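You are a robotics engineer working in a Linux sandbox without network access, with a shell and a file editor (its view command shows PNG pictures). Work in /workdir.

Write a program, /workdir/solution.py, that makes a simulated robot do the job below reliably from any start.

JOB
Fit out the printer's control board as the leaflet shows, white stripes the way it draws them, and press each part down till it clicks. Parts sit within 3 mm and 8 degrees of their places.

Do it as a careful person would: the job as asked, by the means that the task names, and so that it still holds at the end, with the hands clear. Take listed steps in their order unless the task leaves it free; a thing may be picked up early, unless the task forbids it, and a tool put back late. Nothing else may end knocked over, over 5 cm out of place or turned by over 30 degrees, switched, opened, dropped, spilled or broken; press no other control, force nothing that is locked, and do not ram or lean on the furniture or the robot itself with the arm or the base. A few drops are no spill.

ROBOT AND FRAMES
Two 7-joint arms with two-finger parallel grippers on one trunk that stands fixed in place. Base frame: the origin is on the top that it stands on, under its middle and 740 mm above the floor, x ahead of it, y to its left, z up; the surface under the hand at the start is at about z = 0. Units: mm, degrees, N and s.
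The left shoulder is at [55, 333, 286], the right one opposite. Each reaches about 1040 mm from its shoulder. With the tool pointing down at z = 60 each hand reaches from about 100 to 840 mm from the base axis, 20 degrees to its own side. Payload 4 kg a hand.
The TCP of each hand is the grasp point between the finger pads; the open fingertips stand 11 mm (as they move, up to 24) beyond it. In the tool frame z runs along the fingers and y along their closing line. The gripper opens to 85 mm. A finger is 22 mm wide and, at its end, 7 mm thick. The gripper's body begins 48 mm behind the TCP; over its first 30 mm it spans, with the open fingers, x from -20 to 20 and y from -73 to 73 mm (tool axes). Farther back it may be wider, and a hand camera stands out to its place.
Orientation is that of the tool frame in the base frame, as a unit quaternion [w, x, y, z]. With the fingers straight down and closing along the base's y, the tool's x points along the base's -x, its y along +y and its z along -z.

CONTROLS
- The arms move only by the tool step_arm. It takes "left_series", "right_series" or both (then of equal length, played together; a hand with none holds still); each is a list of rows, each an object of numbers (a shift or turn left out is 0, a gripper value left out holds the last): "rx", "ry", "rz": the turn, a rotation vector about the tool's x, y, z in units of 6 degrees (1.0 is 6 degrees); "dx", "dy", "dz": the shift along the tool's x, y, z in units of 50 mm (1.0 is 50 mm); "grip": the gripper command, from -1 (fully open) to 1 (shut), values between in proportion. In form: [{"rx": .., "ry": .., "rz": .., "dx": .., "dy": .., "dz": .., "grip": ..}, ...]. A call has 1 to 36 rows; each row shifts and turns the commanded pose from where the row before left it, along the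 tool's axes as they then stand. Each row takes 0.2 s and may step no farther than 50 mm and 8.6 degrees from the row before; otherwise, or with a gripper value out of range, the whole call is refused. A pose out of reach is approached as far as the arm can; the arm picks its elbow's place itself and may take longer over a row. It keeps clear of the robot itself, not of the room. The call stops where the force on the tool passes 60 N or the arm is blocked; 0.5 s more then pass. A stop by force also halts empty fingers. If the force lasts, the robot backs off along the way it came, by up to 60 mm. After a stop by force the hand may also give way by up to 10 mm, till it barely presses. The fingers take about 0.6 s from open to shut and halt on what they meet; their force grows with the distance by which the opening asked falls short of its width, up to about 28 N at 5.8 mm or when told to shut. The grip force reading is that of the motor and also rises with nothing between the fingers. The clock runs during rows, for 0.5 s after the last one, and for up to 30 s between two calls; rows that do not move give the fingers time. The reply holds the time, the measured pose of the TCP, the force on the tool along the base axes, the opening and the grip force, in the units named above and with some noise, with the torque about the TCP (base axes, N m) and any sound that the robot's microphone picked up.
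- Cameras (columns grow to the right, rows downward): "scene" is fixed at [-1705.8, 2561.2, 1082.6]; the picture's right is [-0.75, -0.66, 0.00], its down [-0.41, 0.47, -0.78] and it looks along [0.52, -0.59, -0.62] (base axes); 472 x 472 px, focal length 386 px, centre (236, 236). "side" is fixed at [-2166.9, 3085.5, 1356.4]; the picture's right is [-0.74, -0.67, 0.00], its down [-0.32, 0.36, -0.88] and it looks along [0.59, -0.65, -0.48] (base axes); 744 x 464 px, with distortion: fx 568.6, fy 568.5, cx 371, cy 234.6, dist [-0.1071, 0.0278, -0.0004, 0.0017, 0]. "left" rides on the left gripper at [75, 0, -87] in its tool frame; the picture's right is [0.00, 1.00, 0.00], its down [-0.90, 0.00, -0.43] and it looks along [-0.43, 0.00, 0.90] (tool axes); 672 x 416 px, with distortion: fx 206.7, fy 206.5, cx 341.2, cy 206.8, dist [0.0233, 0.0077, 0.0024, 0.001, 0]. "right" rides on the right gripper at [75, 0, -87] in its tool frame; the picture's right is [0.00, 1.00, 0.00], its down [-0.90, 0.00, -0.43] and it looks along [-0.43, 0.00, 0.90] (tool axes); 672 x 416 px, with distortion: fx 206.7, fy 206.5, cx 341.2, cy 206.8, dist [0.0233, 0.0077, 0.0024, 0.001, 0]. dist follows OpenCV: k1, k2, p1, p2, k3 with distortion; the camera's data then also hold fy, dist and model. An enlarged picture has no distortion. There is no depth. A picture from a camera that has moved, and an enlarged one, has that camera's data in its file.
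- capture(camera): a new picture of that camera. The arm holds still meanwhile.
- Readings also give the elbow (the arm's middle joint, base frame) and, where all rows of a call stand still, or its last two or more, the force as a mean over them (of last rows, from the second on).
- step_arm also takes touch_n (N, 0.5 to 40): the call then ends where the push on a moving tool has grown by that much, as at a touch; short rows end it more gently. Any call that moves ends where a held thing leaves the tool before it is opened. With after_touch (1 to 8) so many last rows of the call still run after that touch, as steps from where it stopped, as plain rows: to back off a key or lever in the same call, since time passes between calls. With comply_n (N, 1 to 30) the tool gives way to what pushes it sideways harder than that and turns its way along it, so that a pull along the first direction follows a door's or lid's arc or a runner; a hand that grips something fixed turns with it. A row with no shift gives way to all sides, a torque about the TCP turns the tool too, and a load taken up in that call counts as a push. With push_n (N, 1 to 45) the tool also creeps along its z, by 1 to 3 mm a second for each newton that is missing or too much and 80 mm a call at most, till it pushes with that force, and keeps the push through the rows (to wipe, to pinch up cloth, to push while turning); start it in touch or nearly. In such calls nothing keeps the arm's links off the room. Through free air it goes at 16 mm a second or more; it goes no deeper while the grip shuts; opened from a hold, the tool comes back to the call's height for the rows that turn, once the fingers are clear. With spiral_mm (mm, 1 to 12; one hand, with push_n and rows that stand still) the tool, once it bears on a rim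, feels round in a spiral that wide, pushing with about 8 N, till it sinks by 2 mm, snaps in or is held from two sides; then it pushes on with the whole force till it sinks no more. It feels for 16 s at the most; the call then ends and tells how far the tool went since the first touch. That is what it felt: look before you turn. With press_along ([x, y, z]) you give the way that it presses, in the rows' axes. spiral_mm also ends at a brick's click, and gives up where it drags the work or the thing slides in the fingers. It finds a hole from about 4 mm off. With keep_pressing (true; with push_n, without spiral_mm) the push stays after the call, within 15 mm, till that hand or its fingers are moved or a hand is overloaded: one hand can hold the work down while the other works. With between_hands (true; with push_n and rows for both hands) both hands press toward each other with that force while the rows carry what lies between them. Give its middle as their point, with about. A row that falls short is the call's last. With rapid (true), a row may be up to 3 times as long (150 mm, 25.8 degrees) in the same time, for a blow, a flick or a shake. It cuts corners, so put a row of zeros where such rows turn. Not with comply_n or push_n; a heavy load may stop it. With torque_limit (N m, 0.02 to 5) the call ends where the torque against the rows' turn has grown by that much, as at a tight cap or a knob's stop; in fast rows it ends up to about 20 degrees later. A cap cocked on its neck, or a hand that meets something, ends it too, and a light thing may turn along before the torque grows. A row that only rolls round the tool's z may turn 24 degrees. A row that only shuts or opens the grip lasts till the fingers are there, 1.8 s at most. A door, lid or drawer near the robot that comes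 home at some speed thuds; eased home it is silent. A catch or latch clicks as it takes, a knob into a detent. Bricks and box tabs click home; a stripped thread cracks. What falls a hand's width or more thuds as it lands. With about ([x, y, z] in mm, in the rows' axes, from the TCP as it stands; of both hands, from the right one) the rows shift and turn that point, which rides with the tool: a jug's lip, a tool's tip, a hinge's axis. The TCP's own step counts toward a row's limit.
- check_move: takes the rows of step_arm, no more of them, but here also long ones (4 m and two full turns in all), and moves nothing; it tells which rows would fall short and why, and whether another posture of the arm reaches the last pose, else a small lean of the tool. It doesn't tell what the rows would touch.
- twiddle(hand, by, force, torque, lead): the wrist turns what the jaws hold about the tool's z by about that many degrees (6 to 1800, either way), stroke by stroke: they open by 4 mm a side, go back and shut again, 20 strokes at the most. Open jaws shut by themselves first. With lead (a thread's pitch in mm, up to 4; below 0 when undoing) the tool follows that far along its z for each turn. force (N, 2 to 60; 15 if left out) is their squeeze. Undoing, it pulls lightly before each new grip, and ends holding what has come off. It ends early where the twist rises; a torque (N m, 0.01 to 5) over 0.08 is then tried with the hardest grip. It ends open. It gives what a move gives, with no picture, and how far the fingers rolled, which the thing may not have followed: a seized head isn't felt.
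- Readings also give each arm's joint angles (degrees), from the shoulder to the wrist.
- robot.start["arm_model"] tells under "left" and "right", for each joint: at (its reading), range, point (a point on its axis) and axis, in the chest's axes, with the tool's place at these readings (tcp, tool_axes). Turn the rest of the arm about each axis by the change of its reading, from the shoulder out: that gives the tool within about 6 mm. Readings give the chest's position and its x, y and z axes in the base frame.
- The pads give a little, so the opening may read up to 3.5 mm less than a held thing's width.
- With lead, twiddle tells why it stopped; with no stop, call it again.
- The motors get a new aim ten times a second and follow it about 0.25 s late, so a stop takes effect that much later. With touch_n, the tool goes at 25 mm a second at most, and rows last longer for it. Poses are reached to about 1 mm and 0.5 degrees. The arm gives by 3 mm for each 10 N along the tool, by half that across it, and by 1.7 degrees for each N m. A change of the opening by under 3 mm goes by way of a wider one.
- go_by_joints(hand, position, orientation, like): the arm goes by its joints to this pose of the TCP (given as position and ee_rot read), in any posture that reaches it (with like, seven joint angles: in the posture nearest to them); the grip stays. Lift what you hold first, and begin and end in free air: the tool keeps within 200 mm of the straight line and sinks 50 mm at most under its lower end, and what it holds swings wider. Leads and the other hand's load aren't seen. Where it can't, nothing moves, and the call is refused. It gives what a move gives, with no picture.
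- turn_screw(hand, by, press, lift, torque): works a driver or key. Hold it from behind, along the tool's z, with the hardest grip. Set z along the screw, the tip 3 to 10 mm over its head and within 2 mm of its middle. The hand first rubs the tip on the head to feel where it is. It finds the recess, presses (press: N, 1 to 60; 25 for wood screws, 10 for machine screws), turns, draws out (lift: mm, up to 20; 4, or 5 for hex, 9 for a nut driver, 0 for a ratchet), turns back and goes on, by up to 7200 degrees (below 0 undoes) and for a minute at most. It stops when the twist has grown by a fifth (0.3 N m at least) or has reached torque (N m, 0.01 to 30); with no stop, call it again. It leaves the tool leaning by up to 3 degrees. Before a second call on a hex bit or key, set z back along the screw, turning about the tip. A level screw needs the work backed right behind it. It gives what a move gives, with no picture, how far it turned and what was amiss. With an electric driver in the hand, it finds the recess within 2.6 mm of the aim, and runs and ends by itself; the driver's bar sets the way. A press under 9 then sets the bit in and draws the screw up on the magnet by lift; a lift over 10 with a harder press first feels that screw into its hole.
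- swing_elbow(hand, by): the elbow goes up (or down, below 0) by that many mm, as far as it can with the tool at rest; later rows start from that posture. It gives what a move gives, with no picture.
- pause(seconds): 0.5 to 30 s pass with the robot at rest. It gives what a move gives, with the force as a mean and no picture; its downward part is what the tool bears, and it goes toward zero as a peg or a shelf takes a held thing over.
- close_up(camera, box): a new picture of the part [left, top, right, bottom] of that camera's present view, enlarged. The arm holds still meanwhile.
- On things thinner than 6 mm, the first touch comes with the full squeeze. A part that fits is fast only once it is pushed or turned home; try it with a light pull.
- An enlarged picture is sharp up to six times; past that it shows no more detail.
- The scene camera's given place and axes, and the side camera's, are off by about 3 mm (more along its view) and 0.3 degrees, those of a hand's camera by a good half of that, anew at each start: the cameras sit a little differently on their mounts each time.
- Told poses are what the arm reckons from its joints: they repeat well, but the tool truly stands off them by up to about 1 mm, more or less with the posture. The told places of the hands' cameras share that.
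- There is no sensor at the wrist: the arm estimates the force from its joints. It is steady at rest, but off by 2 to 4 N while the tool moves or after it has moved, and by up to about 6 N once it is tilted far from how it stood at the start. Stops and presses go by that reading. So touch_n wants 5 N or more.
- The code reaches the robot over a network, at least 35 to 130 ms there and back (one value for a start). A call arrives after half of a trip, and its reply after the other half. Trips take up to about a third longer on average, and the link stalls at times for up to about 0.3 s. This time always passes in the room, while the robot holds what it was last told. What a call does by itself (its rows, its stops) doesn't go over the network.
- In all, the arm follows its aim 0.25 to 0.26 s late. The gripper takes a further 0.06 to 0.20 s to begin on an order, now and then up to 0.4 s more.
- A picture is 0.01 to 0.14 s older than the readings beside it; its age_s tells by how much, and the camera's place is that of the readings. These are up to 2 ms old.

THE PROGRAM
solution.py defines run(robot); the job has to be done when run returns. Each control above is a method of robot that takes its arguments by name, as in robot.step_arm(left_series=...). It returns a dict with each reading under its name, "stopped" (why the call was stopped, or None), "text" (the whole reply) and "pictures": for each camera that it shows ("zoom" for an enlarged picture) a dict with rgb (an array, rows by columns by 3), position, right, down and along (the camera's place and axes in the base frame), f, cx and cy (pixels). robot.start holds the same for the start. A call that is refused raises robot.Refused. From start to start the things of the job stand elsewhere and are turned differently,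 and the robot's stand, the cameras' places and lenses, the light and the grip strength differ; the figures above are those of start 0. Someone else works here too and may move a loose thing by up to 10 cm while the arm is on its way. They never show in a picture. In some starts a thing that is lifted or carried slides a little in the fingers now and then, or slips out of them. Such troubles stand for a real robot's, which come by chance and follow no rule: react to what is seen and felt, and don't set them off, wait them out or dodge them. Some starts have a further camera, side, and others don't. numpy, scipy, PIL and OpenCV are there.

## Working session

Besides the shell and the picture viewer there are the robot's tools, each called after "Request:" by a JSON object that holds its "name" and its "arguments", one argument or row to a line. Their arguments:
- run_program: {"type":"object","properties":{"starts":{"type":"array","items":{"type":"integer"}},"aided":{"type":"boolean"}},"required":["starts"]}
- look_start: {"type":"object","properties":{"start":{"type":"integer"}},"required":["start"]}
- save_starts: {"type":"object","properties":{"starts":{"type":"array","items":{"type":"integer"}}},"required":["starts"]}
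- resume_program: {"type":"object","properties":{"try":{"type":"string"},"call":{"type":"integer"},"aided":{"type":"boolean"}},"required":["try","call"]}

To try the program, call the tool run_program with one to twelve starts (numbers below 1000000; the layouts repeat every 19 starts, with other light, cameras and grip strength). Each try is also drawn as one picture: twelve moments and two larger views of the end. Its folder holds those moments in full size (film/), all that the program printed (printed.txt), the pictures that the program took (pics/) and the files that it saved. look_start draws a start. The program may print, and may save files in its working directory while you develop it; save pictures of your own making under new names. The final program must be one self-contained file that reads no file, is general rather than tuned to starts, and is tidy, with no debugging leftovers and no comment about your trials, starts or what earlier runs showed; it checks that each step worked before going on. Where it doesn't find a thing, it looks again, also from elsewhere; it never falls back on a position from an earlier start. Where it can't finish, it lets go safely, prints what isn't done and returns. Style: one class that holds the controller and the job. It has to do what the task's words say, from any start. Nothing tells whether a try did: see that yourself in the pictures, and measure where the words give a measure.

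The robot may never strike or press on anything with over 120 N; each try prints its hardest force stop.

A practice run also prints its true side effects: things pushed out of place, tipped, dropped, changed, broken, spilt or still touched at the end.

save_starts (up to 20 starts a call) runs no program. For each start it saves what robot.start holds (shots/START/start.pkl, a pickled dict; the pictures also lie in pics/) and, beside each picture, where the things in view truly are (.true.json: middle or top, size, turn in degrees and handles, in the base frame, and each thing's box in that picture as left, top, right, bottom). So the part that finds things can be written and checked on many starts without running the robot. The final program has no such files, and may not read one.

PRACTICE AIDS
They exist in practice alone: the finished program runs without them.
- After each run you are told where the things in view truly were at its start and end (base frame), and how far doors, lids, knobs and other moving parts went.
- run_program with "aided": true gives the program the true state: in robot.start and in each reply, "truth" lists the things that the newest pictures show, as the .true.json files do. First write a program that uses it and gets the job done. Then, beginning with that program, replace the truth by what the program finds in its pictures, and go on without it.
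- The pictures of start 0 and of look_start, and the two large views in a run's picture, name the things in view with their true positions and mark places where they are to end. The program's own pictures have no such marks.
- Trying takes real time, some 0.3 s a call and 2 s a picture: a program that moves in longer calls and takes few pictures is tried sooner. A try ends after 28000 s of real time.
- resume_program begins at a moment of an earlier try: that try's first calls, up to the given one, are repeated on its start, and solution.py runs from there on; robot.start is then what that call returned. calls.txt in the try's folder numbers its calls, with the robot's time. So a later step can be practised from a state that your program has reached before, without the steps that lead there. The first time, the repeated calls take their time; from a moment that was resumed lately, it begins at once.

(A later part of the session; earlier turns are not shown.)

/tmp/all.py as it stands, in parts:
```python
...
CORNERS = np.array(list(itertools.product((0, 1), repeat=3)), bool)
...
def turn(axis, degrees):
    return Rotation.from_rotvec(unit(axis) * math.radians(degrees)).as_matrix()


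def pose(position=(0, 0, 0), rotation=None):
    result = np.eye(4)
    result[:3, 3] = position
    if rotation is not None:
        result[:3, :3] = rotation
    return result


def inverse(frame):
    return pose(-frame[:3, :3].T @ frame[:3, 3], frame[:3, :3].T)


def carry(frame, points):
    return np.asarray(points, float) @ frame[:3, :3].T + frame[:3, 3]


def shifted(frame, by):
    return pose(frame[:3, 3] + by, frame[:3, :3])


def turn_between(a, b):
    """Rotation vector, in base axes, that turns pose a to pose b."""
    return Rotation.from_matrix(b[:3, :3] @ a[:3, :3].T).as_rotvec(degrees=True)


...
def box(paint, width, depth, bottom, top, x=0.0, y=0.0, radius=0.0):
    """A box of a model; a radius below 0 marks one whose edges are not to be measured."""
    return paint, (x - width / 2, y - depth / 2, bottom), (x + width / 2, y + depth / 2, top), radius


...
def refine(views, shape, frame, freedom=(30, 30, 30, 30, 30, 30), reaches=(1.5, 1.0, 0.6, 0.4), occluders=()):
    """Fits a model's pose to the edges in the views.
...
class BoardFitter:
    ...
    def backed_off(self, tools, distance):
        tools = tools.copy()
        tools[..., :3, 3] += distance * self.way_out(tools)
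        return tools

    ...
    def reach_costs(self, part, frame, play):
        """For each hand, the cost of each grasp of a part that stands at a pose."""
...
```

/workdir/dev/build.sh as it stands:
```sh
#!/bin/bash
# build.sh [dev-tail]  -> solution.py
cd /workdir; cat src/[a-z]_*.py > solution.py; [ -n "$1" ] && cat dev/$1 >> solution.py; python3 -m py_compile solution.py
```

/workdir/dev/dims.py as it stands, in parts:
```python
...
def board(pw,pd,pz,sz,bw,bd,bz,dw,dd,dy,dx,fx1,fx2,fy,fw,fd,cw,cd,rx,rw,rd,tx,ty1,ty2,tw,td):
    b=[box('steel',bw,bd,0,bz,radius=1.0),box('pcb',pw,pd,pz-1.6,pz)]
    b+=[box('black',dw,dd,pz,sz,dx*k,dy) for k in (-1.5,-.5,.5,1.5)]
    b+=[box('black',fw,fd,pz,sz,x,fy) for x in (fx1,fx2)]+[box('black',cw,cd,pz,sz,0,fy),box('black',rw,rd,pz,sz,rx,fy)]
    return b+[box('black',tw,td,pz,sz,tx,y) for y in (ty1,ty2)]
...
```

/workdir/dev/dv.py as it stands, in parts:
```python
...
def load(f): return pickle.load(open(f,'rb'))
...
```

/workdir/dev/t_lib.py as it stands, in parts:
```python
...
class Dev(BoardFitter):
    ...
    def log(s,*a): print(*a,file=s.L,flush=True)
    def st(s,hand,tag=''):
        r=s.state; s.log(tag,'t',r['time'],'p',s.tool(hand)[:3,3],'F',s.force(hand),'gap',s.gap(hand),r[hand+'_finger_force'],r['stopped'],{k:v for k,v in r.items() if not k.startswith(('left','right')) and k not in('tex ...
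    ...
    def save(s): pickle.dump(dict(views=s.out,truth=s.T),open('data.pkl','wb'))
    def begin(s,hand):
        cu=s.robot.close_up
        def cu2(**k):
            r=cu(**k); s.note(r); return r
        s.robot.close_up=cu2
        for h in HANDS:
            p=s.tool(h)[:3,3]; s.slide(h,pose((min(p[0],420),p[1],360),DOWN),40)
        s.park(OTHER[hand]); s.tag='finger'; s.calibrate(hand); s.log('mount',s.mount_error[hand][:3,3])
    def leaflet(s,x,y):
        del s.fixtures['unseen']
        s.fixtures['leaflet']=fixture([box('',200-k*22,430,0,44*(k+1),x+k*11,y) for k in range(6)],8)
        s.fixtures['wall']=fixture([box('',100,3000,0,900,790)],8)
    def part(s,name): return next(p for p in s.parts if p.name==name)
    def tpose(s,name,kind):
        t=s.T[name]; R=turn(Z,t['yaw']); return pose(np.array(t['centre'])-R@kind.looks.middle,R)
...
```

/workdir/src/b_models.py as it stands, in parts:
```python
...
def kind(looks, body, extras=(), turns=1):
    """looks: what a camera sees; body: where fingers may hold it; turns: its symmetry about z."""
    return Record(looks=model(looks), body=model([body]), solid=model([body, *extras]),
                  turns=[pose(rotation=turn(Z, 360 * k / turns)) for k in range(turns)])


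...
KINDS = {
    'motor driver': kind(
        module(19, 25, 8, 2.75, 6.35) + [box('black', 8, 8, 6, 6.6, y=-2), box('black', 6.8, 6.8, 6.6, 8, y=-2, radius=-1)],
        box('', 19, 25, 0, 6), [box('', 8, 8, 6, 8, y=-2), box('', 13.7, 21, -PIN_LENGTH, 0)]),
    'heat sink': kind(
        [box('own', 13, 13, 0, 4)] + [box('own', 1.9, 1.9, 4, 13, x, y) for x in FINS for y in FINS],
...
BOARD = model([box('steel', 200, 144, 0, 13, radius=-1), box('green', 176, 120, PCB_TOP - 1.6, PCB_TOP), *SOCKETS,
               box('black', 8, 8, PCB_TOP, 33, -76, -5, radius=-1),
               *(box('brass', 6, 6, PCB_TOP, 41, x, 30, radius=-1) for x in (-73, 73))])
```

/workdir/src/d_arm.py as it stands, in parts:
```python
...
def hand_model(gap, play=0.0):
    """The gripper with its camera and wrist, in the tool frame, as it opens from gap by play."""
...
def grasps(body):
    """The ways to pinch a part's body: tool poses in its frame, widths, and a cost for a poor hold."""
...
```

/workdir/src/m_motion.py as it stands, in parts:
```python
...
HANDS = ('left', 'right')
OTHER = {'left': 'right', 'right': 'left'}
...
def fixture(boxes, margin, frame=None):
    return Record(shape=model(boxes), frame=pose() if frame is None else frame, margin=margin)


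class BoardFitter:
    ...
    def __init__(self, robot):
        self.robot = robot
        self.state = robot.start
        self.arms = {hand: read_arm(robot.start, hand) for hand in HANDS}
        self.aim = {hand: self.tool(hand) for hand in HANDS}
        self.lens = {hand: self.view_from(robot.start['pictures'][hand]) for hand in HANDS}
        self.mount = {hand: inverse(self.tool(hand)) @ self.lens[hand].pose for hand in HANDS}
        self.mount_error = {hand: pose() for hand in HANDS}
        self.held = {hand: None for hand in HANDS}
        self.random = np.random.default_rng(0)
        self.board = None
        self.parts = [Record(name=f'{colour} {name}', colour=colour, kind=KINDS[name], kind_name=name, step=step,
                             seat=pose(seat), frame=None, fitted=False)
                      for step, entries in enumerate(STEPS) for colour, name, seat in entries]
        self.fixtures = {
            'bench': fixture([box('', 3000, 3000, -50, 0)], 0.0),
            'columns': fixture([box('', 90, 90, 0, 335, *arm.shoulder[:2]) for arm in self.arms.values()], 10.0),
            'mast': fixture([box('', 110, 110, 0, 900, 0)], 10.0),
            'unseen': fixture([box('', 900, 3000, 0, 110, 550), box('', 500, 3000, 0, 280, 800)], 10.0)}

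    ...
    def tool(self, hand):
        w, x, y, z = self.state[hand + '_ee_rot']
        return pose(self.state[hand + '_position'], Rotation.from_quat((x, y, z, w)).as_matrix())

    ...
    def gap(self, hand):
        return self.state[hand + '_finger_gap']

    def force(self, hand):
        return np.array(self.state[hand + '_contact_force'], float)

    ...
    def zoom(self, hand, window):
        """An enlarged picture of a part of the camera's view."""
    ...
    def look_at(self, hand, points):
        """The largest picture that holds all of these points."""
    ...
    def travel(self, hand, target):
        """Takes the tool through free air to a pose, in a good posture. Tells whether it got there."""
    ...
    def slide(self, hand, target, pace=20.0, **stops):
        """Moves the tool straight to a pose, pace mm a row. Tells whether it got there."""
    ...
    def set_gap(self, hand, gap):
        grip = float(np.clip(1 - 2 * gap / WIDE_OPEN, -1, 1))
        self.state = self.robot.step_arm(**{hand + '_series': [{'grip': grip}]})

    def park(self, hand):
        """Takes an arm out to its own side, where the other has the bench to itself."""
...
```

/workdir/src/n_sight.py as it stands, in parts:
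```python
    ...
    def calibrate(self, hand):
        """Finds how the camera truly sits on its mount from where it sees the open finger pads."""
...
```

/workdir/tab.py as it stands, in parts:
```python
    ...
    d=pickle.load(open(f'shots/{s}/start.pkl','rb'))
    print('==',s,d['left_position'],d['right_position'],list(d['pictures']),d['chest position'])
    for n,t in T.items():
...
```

```bash
cd /workdir && python3 - <<'E'
s=open('src/b_models.py').read()
# grasps are worked out when the controller is made
open('src/b_models.py','w').write(s)
s=open('src/m_motion.py').read()
s=s.replace("        self.fixtures = {\n","        for one in KINDS.values():\n            one.grasps = grasps(one.body)\n        self.fixtures = {\n")
open('src/m_motion.py','w').write(s)
E
cat > dev/mktruth.py <<'E'
import pickle,glob
out={}
for f in sorted(glob.glob('/workdir/runs/01[01]_start*/survey.pkl')):
    d=pickle.load(open(f,'rb')); k=tuple(round(x/8) for x in d['start']['left_position'])
    out[int(f.split('start')[1].split('/')[0])%19]=(d['start']['left_position'],d['start']['right_position'],{n:dict(centre=t['centre'],yaw=t['yaw'],tilt=t['tilt']) for n,t in d['truth'].items()})
open('/workdir/dev/truths.py','w').write('\nTRUTHS='+repr(out)+'\n')
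E
python3 dev/mktruth.py
cat >> dev/t_lib.py <<'E'
    def layout(s):
        p=np.r_[s.robot.start['left_position'],s.robot.start['right_position']]
        k=min(TRUTHS,key=lambda k:np.linalg.norm(np.r_[TRUTHS[k][0],TRUTHS[k][1]]-p)); s.T={**TRUTHS[k][2],**s.T}; return k
def tname(p): return {'blue processor module':'processor module','yellow relay':'bed relay','pale fan bridge':'fan bridge'}.get(p.name,p.name)
E
cat dev/truths.py dev/t_lib.py > dev/t2.py; cat >> dev/t2.py <<'E'
def run(robot):
    f=Dev(robot)
    try: body(f)
    finally: f.save()
def body(f):
    f.log('layout',f.layout()); f.begin('left'); f.calibrate('right'); f.log(f.mount_error['right'][:3,3])
    t=f.T['control board']; f.board=pose((*t['centre'][:2],0),turn(Z,t['yaw']))
    f.leaflet(*f.T['board leaflet']['centre'][:2])
    for n in ('left module tray','right module tray'):
        if n in f.T: t=f.T[n]; f.fixtures[n]=fixture([box('',160,230,0,4)]+[box('',160,4,0,14,0,y) for y in (-113,113)]+[box('',4,230,0,14,x) for x in (-78,78)],.5,pose((*t['centre'][:2],0),turn(Z,t['yaw'])))
    for p in f.parts:
        if tname(p) in f.T: p.frame=f.tpose(tname(p),p.kind)
    for name in ('red motor driver','red heat sink','blue processor module','yellow relay','grey terminal plug','green terminal plug','pale fan bridge'):
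        p=f.part(name); f.tag=name; f.log('=====',name)
        if f.T[tname(p)]['tilt']: continue
        pc=f.reach_costs(p,p.frame,8); best=None
        for tu in p.kind.turns:
            sc=f.reach_costs(p,f.board@p.seat@tu,4)
            for h in HANDS:
                tot=pc[h]+sc[h]+p.kind.grasps.costs; g=tot.argmin()
                if best is None or tot[g]<best[0]: best=(tot[g],h,g,tu)
        c,h,g,tu=best; G=p.kind.grasps.tools[g]; w=p.kind.grasps.widths[g]; f.log(c,h,G[:3,1:].T.ravel())
        if not np.isfinite(c): continue
        f.park(OTHER[h]); f.set_gap(h,w+8); P=p.frame
        if not f.travel(h,f.backed_off(P@G,45)): f.log('no travel'); continue
        f.zoom(h,[100,0,572,290]); P=f.tpose(tname(p),p.kind)
        sz=max(p.kind.looks.size)+12
        v=f.look_at(h,carry(P,p.kind.looks.middle+sz*(CORNERS-.5))); occ=[(hand_model(f.gap(h)),v.tool)]
        P2,s=refine([v],p.kind.looks,P,(5,5,1,.3,.3,5),(3,2,1,.6,.4),occ); f.log('fit',P2[:3,3]-P[:3,3],turn_between(P,P2),s); v.rec['fit']=P2
        P3,s=refine([v],p.kind.looks,P2,occluders=occ); f.log('free fit',P3[:3,3]-P2[:3,3],turn_between(P2,P3),s)
        f.slide(h,f.backed_off(P2@G,8)); f.slide(h,P2@G,4); f.st(h,f'at {(inverse(P2@G)@f.tool(h))[:3,3]}'); f.set_gap(h,0); f.st(h,'grip')
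        hold=inverse(f.tool(h))@P2; f.slide(h,shifted(f.aim[h],50*Z)); f.st(h,'lift'); p.frame=None
        f.held[h]=(p,hold)
        for k in range(3):
            S=f.board@p.seat@tu; ok=f.travel(h,shifted(S@inverse(hold),45*Z)); f.log('travel',ok)
            f.zoom(h,[0,0,672,416]); t=f.T['control board']
            if np.linalg.norm(np.array(t['centre'][:2])-f.board[:2,3])<3: break
            f.log('board moved'); f.board=pose((*t['centre'][:2],0),turn(Z,t['yaw']))
        if not ok: return
        B=f.board
        for dz in (45,12):
            if dz<45: f.slide(h,shifted(S@inverse(hold),dz*Z),10)
            v=f.look_at(h,carry(f.tool(h)@hold,p.kind.looks.middle+sz*(CORNERS-.5))); occ=[(hand_model(f.gap(h)),v.tool)]
            Q,s=refine([v],p.kind.looks,v.tool@hold,(1,1,1,3,3,3),occluders=occ); v.rec['fit']=Q
            h2=inverse(v.tool)@Q; f.log('hold',h2[:3,3]-hold[:3,3],turn_between(hold,h2),s); hold=h2
            v=f.look_at(h,carry(S,110*(CORNERS-.5)*(1,1,0)))
            B2,s=refine([v],BOARD,B,(2,2,1,.2,.2,.5),(2,1.5,1,.6),occluders=occ+[(p.kind.looks,Q)]+[(q.kind.looks,q.frame) for q in f.parts if q.fitted]); v.rec['board']=B2
            f.log('board',(B2@p.seat-B@p.seat)[:3,3],turn_between(B,B2),s,B2[2,3]); S=B2@p.seat@tu; B=B2
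        f.board=B
        for dz in ((26,22,20,18,16,14,12,10) if 'bridge' in name else ())+(8,6,5,4,3,2,1,0,-1,-2,-3,-4,-5,-6,-7,-8,-9,-10):
            f.slide(h,shifted(S@inverse(hold),dz*Z),2); f.log(f'in {dz}',carry(inverse(S),(f.tool(h)@hold)[:3,3]),f.force(h),f.gap(h),f.state['stopped'],f.state.get('sound'))
            if 'click' in f.state['text']: f.log(f.state['text'][-300:],list(f.state)); break
            if f.force(h)[2]>30: break
        v=f.look_at(h,carry(S,50*(CORNERS-.5))); f.log(f.T.get(tname(p)))
        f.slide(h,f.tool(h)); f.set_gap(h,w+4); f.st(h,'open'); f.held[h]=None; f.slide(h,f.backed_off(f.aim[h],45),8)
        v=f.look_at(h,carry(S,50*(CORNERS-.5))); f.log(f.T.get(tname(p)),S[:3,3]); p.frame=S; p.fitted=True
E
dev/build.sh t2.py
```

```text
Traceback (most recent call last):
  File "/workdir/dev/mktruth.py", line 5, in <module>
    out[int(f.split('start')[1].split('/')[0])%19]=(d['start']['left_position'],d['start']['right_position'],{n:dict(centre=t['centre'],yaw=t['yaw'],tilt=t['tilt']) for n,t in d['truth'].items()})
                                                                                                                                            ~^^^^^^^
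KeyError: 'yaw'
cat: dev/truths.py: No such file or directory
```

Request:
{"name": "run_program", "arguments": {
  "starts": [19,23],
  "aided": true
}}

```text
start 19: the program crashed; ended at 0 s after 0 calls; force stops 0; side effects: none; picture: runs/013_start19/film.png
truly, at the start (base frame, mm): control board middle [348.0, 462.0, 21.0], turned 57.0 degrees; purple motor driver middle [490.0, 369.0, 7.0], turned 169.0 degrees; red motor driver middle [401.0, 651.0, 11.0], turned 23.0 degrees; orange motor driver middle [213.0, 657.0, 7.0], turned -109.0 degrees; processor module middle [347.0, 301.0, 7.0], turned -136.0 degrees; bed relay middle [165.0, 103.0, 12.0], turned -19.0 degrees; blue fuse middle [468.0, 314.0, 3.0], turned 63.0 degrees; red fuse middle [296.0, 177.0, 7.0], turned -142.0 degrees; green terminal plug middle [426.0, 311.0, 12.0], turned 111.0 degrees; grey terminal plug middle [355.0, 168.0, 16.0], turned -129.0 degrees; purple heat sink middle [507.0, 706.0, 7.0], turned -12.0 degrees; green heat sink middle [175.0, 595.0, 7.0], turned -137.0 degrees; red heat sink middle [245.0, 827.0, 7.0], turned 139.0 degrees; orange heat sink middle [337.0, 846.0, 7.0], turned -125.0 degrees; fan bridge middle [594.0, 814.0, 24.0], turned 103.0 degrees; yellow plug middle [387.0, 22.0, 8.0], turned 0.0 degrees
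truly, at the end (base frame, mm): control board middle [348.0, 462.0, 21.0], turned 57.0 degrees; purple motor driver middle [490.0, 369.0, 7.0], turned 169.0 degrees; red motor driver middle [401.0, 651.0, 11.0], turned 23.0 degrees; orange motor driver middle [213.0, 657.0, 7.0], turned -109.0 degrees; processor module middle [347.0, 301.0, 7.0], turned -136.0 degrees; bed relay middle [165.0, 103.0, 12.0], turned -19.0 degrees; blue fuse middle [468.0, 314.0, 3.0], turned 63.0 degrees; red fuse middle [296.0, 177.0, 7.0], turned -142.0 degrees; green terminal plug middle [426.0, 311.0, 12.0], turned 111.0 degrees; grey terminal plug middle [355.0, 168.0, 16.0], turned -129.0 degrees; purple heat sink middle [507.0, 706.0, 7.0], turned -12.0 degrees; green heat sink middle [175.0, 595.0, 7.0], turned -137.0 degrees; red heat sink middle [245.0, 827.0, 7.0], turned 139.0 degrees; orange heat sink middle [337.0, 846.0, 7.0], turned -125.0 degrees; fan bridge middle [594.0, 814.0, 24.0], turned 103.0 degrees; yellow plug middle [387.0, 22.0, 8.0], turned 0.0 degrees
Traceback (most recent call last):
  File "solution.py", line 855, in run
    try: body(f)
         ~~~~^^^
  File "solution.py", line 858, in body
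    f.log('layout',f.layout()); f.begin('left'); f.calibrate('right'); f.log(f.mount_error['right'][:3,3])
                   ~~~~~~~~^^
  File "solution.py", line 851, in layout
    k=min(TRUTHS,key=lambda k:np.linalg.norm(np.r_[TRUTHS[k][0],TRUTHS[k][1]]-p)); s.T={**TRUTHS[k][2],**s.T}; return k
          ^^^^^^
NameError: name 'TRUTHS' is not defined

start 23: the program crashed; ended at 0 s after 0 calls; force stops 0; side effects: none; picture: runs/013_start23/film.png
truly, at the start (base frame, mm): control board middle [417.0, 102.0, 21.0], turned -90.0 degrees; purple motor driver middle [281.0, 15.0, 7.0], turned -78.0 degrees; green motor driver middle [273.0, 197.0, 7.0], turned -129.0 degrees; orange motor driver middle [399.0, 331.0, 11.0], turned -142.0 degrees; processor module middle [215.0, 147.0, 7.0], turned 129.0 degrees; bed relay middle [219.0, 63.0, 12.0], turned 90.0 degrees; blue fuse middle [402.0, -203.0, 11.0], turned 1.0 degrees; red fuse middle [352.0, -71.0, 7.0], turned -89.0 degrees; green terminal plug middle [305.0, 55.0, 12.0], turned -29.0 degrees; grey terminal plug middle [293.0, -272.0, 12.0], turned 89.0 degrees; purple heat sink middle [289.0, 477.0, 7.0], turned 21.0 degrees; green heat sink middle [223.0, 286.0, 11.0], turned -101.0 degrees; red heat sink middle [191.0, 257.0, 7.0], turned -29.0 degrees; fan bridge middle [554.0, 422.0, 24.0], turned 51.0 degrees; board leaflet middle [586.0, 102.0, 133.0], turned -90.0 degrees; right module tray middle [292.0, -161.0, 7.0], turned -89.0 degrees
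truly, at the end (base frame, mm): control board middle [417.0, 102.0, 21.0], turned -90.0 degrees; purple motor driver middle [281.0, 15.0, 7.0], turned -78.0 degrees; green motor driver middle [273.0, 197.0, 7.0], turned -129.0 degrees; orange motor driver middle [399.0, 331.0, 11.0], turned -142.0 degrees; processor module middle [215.0, 147.0, 7.0], turned 129.0 degrees; bed relay middle [219.0, 63.0, 12.0], turned 90.0 degrees; blue fuse middle [402.0, -203.0, 11.0], turned 1.0 degrees; red fuse middle [352.0, -71.0, 7.0], turned -89.0 degrees; green terminal plug middle [305.0, 55.0, 12.0], turned -29.0 degrees; grey terminal plug middle [293.0, -272.0, 12.0], turned 89.0 degrees; purple heat sink middle [289.0, 477.0, 7.0], turned 21.0 degrees; green heat sink middle [223.0, 286.0, 11.0], turned -101.0 degrees; red heat sink middle [191.0, 257.0, 7.0], turned -29.0 degrees; fan bridge middle [554.0, 422.0, 24.0], turned 51.0 degrees; board leaflet middle [586.0, 102.0, 133.0], turned -90.0 degrees; right module tray middle [292.0, -161.0, 7.0], turned -89.0 degrees
Traceback (most recent call last):
  File "solution.py", line 855, in run
    try: body(f)
         ~~~~^^^
  File "solution.py", line 858, in body
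    f.log('layout',f.layout()); f.begin('left'); f.calibrate('right'); f.log(f.mount_error['right'][:3,3])
                   ~~~~~~~~^^
  File "solution.py", line 851, in layout
    k=min(TRUTHS,key=lambda k:np.linalg.norm(np.r_[TRUTHS[k][0],TRUTHS[k][1]]-p)); s.T={**TRUTHS[k][2],**s.T}; return k
          ^^^^^^
NameError: name 'TRUTHS' is not defined
```

```bash
cd /workdir && sed -i "s/yaw=t\['yaw'\],tilt=t\['tilt'\]/yaw=t.get('yaw',0),tilt=t.get('tilt',0)/" dev/mktruth.py && python3 dev/mktruth.py && (cat dev/truths.py dev/t2.py > /tmp/t2.py; cp /tmp/t2.py dev/t2.py) && dev/build.sh t2.py && python3 - <<'E'
exec(open('dev/truths.py').read())
import collections
for k,(a,b,t) in sorted(TRUTHS.items()):
    need=['control board','board leaflet','left module tray','right module tray','wiring chart']
    print(k,len(t),[ (t[n]['centre'][:2],t[n]['yaw']) if n in t else None for n in need])
print(collections.Counter(n for v in TRUTHS.values() for n in v[2]))
E
```

```text
0 20 [([348.0, 462.0], 57.0), ([626.0, 450.0], -90.0), ([368.0, 700.0], -90.0), None, ([642.0, -290.0], -90.0)]
1 25 [([464.0, 18.0], -89.0), ([632.0, 21.0], -89.0), ([368.0, 300.0], -90.0), ([391.0, -184.0], -93.0), None]
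2 24 [([364.0, 113.0], -91.0), ([532.0, 111.0], -91.0), None, ([268.0, -100.0], -90.0), ([542.0, -590.0], -90.0)]
3 24 [([189.0, -31.0], 93.0), ([579.0, -12.0], -89.0), ([318.0, 250.0], -90.0), ([316.0, -241.0], -93.0), None]
4 23 [([417.0, 102.0], -90.0), ([586.0, 102.0], -90.0), ([318.0, 350.0], -90.0), ([292.0, -161.0], -89.0), None]
5 19 [([458.0, -50.0], -90.0), ([626.0, -50.0], -90.0), None, ([383.0, -322.0], -86.0), None]
6 16 [([339.0, 82.0], -17.0), None, None, None, None]
7 24 [([454.0, -63.0], -90.0), ([622.0, -62.0], -90.0), ([357.0, 224.0], -79.0), ([364.0, -328.0], -98.0), None]
8 20 [([254.0, 66.0], -131.0), ([632.0, 12.0], -89.0), None, ([386.0, -212.0], -93.0), None]
9 22 [([461.0, 7.0], -92.0), ([630.0, 2.0], -92.0), None, ([348.0, -251.0], -77.0), None]
10 23 [([323.0, 188.0], -176.0), ([620.0, 242.0], -89.0), ([368.0, 500.0], -90.0), ([386.0, -16.0], -91.0), ([642.0, -490.0], -90.0)]
11 19 [([458.0, 150.0], -90.0), None, None, ([368.0, -100.0], -90.0), None]
12 16 [([462.0, 136.0], -91.0), None, None, None, None]
13 22 [([462.0, -63.0], -91.0), ([631.0, -67.0], -91.0), ([391.0, 194.0], -89.0), ([375.0, -334.0], -94.0), None]
14 25 [([458.0, 50.0], -90.0), ([626.0, 50.0], -90.0), ([339.0, 316.0], -90.0), ([368.0, -200.0], -90.0), None]
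15 16 [([400.0, 244.0], 58.0), None, None, None, None]
16 23 [([271.0, 107.0], -143.0), ([581.0, 82.0], -91.0), ([318.0, 350.0], -90.0), ([333.0, -184.0], -86.0), None]
17 16 [([458.0, -100.0], -90.0), None, None, None, None]
18 16 [([458.0, 150.0], -90.0), None, None, None, None]
Counter({'control board': 19, 'purple motor driver': 19, 'red motor driver': 19, 'orange motor driver': 19, 'processor module': 19, 'bed relay': 19, 'blue fuse': 19, 'red fuse': 19, 'green terminal plug': 19, 'grey terminal plug': 19, 'purple heat sink': 19, 'green heat sink': 19, 'red heat sink': 19, 'orange heat sink': 19, 'fan bridge': 19, 'green motor driver': 19, 'board leaflet': 13, 'right module tray': 13, 'blue lead': 11, 'yellow plug': 10, 'left module tray': 9, 'black plug': 9, 'yellow lead': 8, 'blue plug': 6, 'red lead': 5, 'wiring chart': 3, 'red plug': 2})
```

Request:
{"name": "run_program", "arguments": {
  "starts": [19,23],
  "aided": true
}}

```text
start 19: the program ran to its end; ended at 313 s after 286 calls; force stops 0; side effects: none; picture: runs/014_start19/film.png
truly, at the start (base frame, mm): control board middle [348.0, 462.0, 21.0], turned 57.0 degrees; purple motor driver middle [490.0, 369.0, 7.0], turned 169.0 degrees; red motor driver middle [401.0, 651.0, 11.0], turned 23.0 degrees; orange motor driver middle [213.0, 657.0, 7.0], turned -109.0 degrees; processor module middle [347.0, 301.0, 7.0], turned -136.0 degrees; bed relay middle [165.0, 103.0, 12.0], turned -19.0 degrees; blue fuse middle [468.0, 314.0, 3.0], turned 63.0 degrees; red fuse middle [296.0, 177.0, 7.0], turned -142.0 degrees; green terminal plug middle [426.0, 311.0, 12.0], turned 111.0 degrees; grey terminal plug middle [355.0, 168.0, 16.0], turned -129.0 degrees;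 purple heat sink middle [507.0, 706.0, 7.0], turned -12.0 degrees; green heat sink middle [175.0, 595.0, 7.0], turned -137.0 degrees; red heat sink middle [245.0, 827.0, 7.0], turned 139.0 degrees; orange heat sink middle [337.0, 846.0, 7.0], turned -125.0 degrees; fan bridge middle [594.0, 814.0, 24.0], turned 103.0 degrees; yellow plug middle [387.0, 22.0, 8.0], turned 0.0 degrees
truly, at the end (base frame, mm): control board middle [348.0, 462.0, 21.0], turned 57.0 degrees; red motor driver middle [332.0, 491.0, 32.0], turned 57.0 degrees; orange motor driver middle [213.0, 657.0, 7.0], turned -109.0 degrees; processor module middle [371.0, 447.0, 32.0], turned 57.0 degrees; bed relay middle [391.0, 477.0, 37.0], turned 57.0 degrees; blue fuse middle [468.0, 314.0, 3.0], turned 63.0 degrees; red fuse middle [296.0, 177.0, 7.0], turned -142.0 degrees; green terminal plug middle [422.0, 498.0, 36.0], turned 57.0 degrees; grey terminal plug middle [393.0, 516.0, 37.0], turned 57.0 degrees; purple heat sink middle [507.0, 706.0, 7.0], turned -12.0 degrees; green heat sink middle [175.0, 595.0, 7.0], turned -137.0 degrees; red heat sink middle [333.0, 490.0, 44.0], turned 57.0 degrees; orange heat sink middle [337.0, 846.0, 7.0], turned -125.0 degrees; fan bridge middle [323.0, 478.0, 46.0], turned -123.0 degrees; left module tray middle [368.0, 700.0, 7.0], turned -90.0 degrees; board leaflet middle [626.0, 450.0, 133.0], turned -90.0 degrees

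start 23: the program ran to its end; ended at 53 s after 22 calls; force stops 0; side effects: none; picture: runs/014_start23/film.png
truly, at the start (base frame, mm): control board middle [417.0, 102.0, 21.0], turned -90.0 degrees; purple motor driver middle [281.0, 15.0, 7.0], turned -78.0 degrees; green motor driver middle [273.0, 197.0, 7.0], turned -129.0 degrees; orange motor driver middle [399.0, 331.0, 11.0], turned -142.0 degrees; processor module middle [215.0, 147.0, 7.0], turned 129.0 degrees; bed relay middle [219.0, 63.0, 12.0], turned 90.0 degrees; blue fuse middle [402.0, -203.0, 11.0], turned 1.0 degrees; red fuse middle [352.0, -71.0, 7.0], turned -89.0 degrees; green terminal plug middle [305.0, 55.0, 12.0], turned -29.0 degrees; grey terminal plug middle [293.0, -272.0, 12.0], turned 89.0 degrees; purple heat sink middle [289.0, 477.0, 7.0], turned 21.0 degrees; green heat sink middle [223.0, 286.0, 11.0], turned -101.0 degrees; red heat sink middle [191.0, 257.0, 7.0], turned -29.0 degrees; fan bridge middle [554.0, 422.0, 24.0], turned 51.0 degrees; board leaflet middle [586.0, 102.0, 133.0], turned -90.0 degrees; right module tray middle [292.0, -161.0, 7.0], turned -89.0 degrees
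truly, at the end (base frame, mm): control board middle [417.0, 102.0, 21.0], turned -90.0 degrees; purple motor driver middle [281.0, 15.0, 7.0], turned -78.0 degrees; green motor driver middle [273.0, 197.0, 7.0], turned -129.0 degrees; red motor driver middle [395.0, 81.0, 40.0], turned -121.0 degrees; orange motor driver middle [399.0, 331.0, 11.0], turned -142.0 degrees; processor module middle [215.0, 147.0, 7.0], turned 129.0 degrees; bed relay middle [219.0, 63.0, 12.0], turned 90.0 degrees; blue fuse middle [402.0, -203.0, 11.0], turned 1.0 degrees; red fuse middle [352.0, -71.0, 7.0], turned -89.0 degrees; green terminal plug middle [305.0, 55.0, 12.0], turned -29.0 degrees; purple heat sink middle [289.0, 477.0, 7.0], turned 21.0 degrees; green heat sink middle [223.0, 286.0, 11.0], turned -101.0 degrees; red heat sink middle [191.0, 257.0, 7.0], turned -29.0 degrees; fan bridge middle [554.0, 422.0, 24.0], turned 51.0 degrees; board leaflet middle [586.0, 102.0, 133.0], turned -90.0 degrees; right module tray middle [292.0, -161.0, 7.0], turned -89.0 degrees
```

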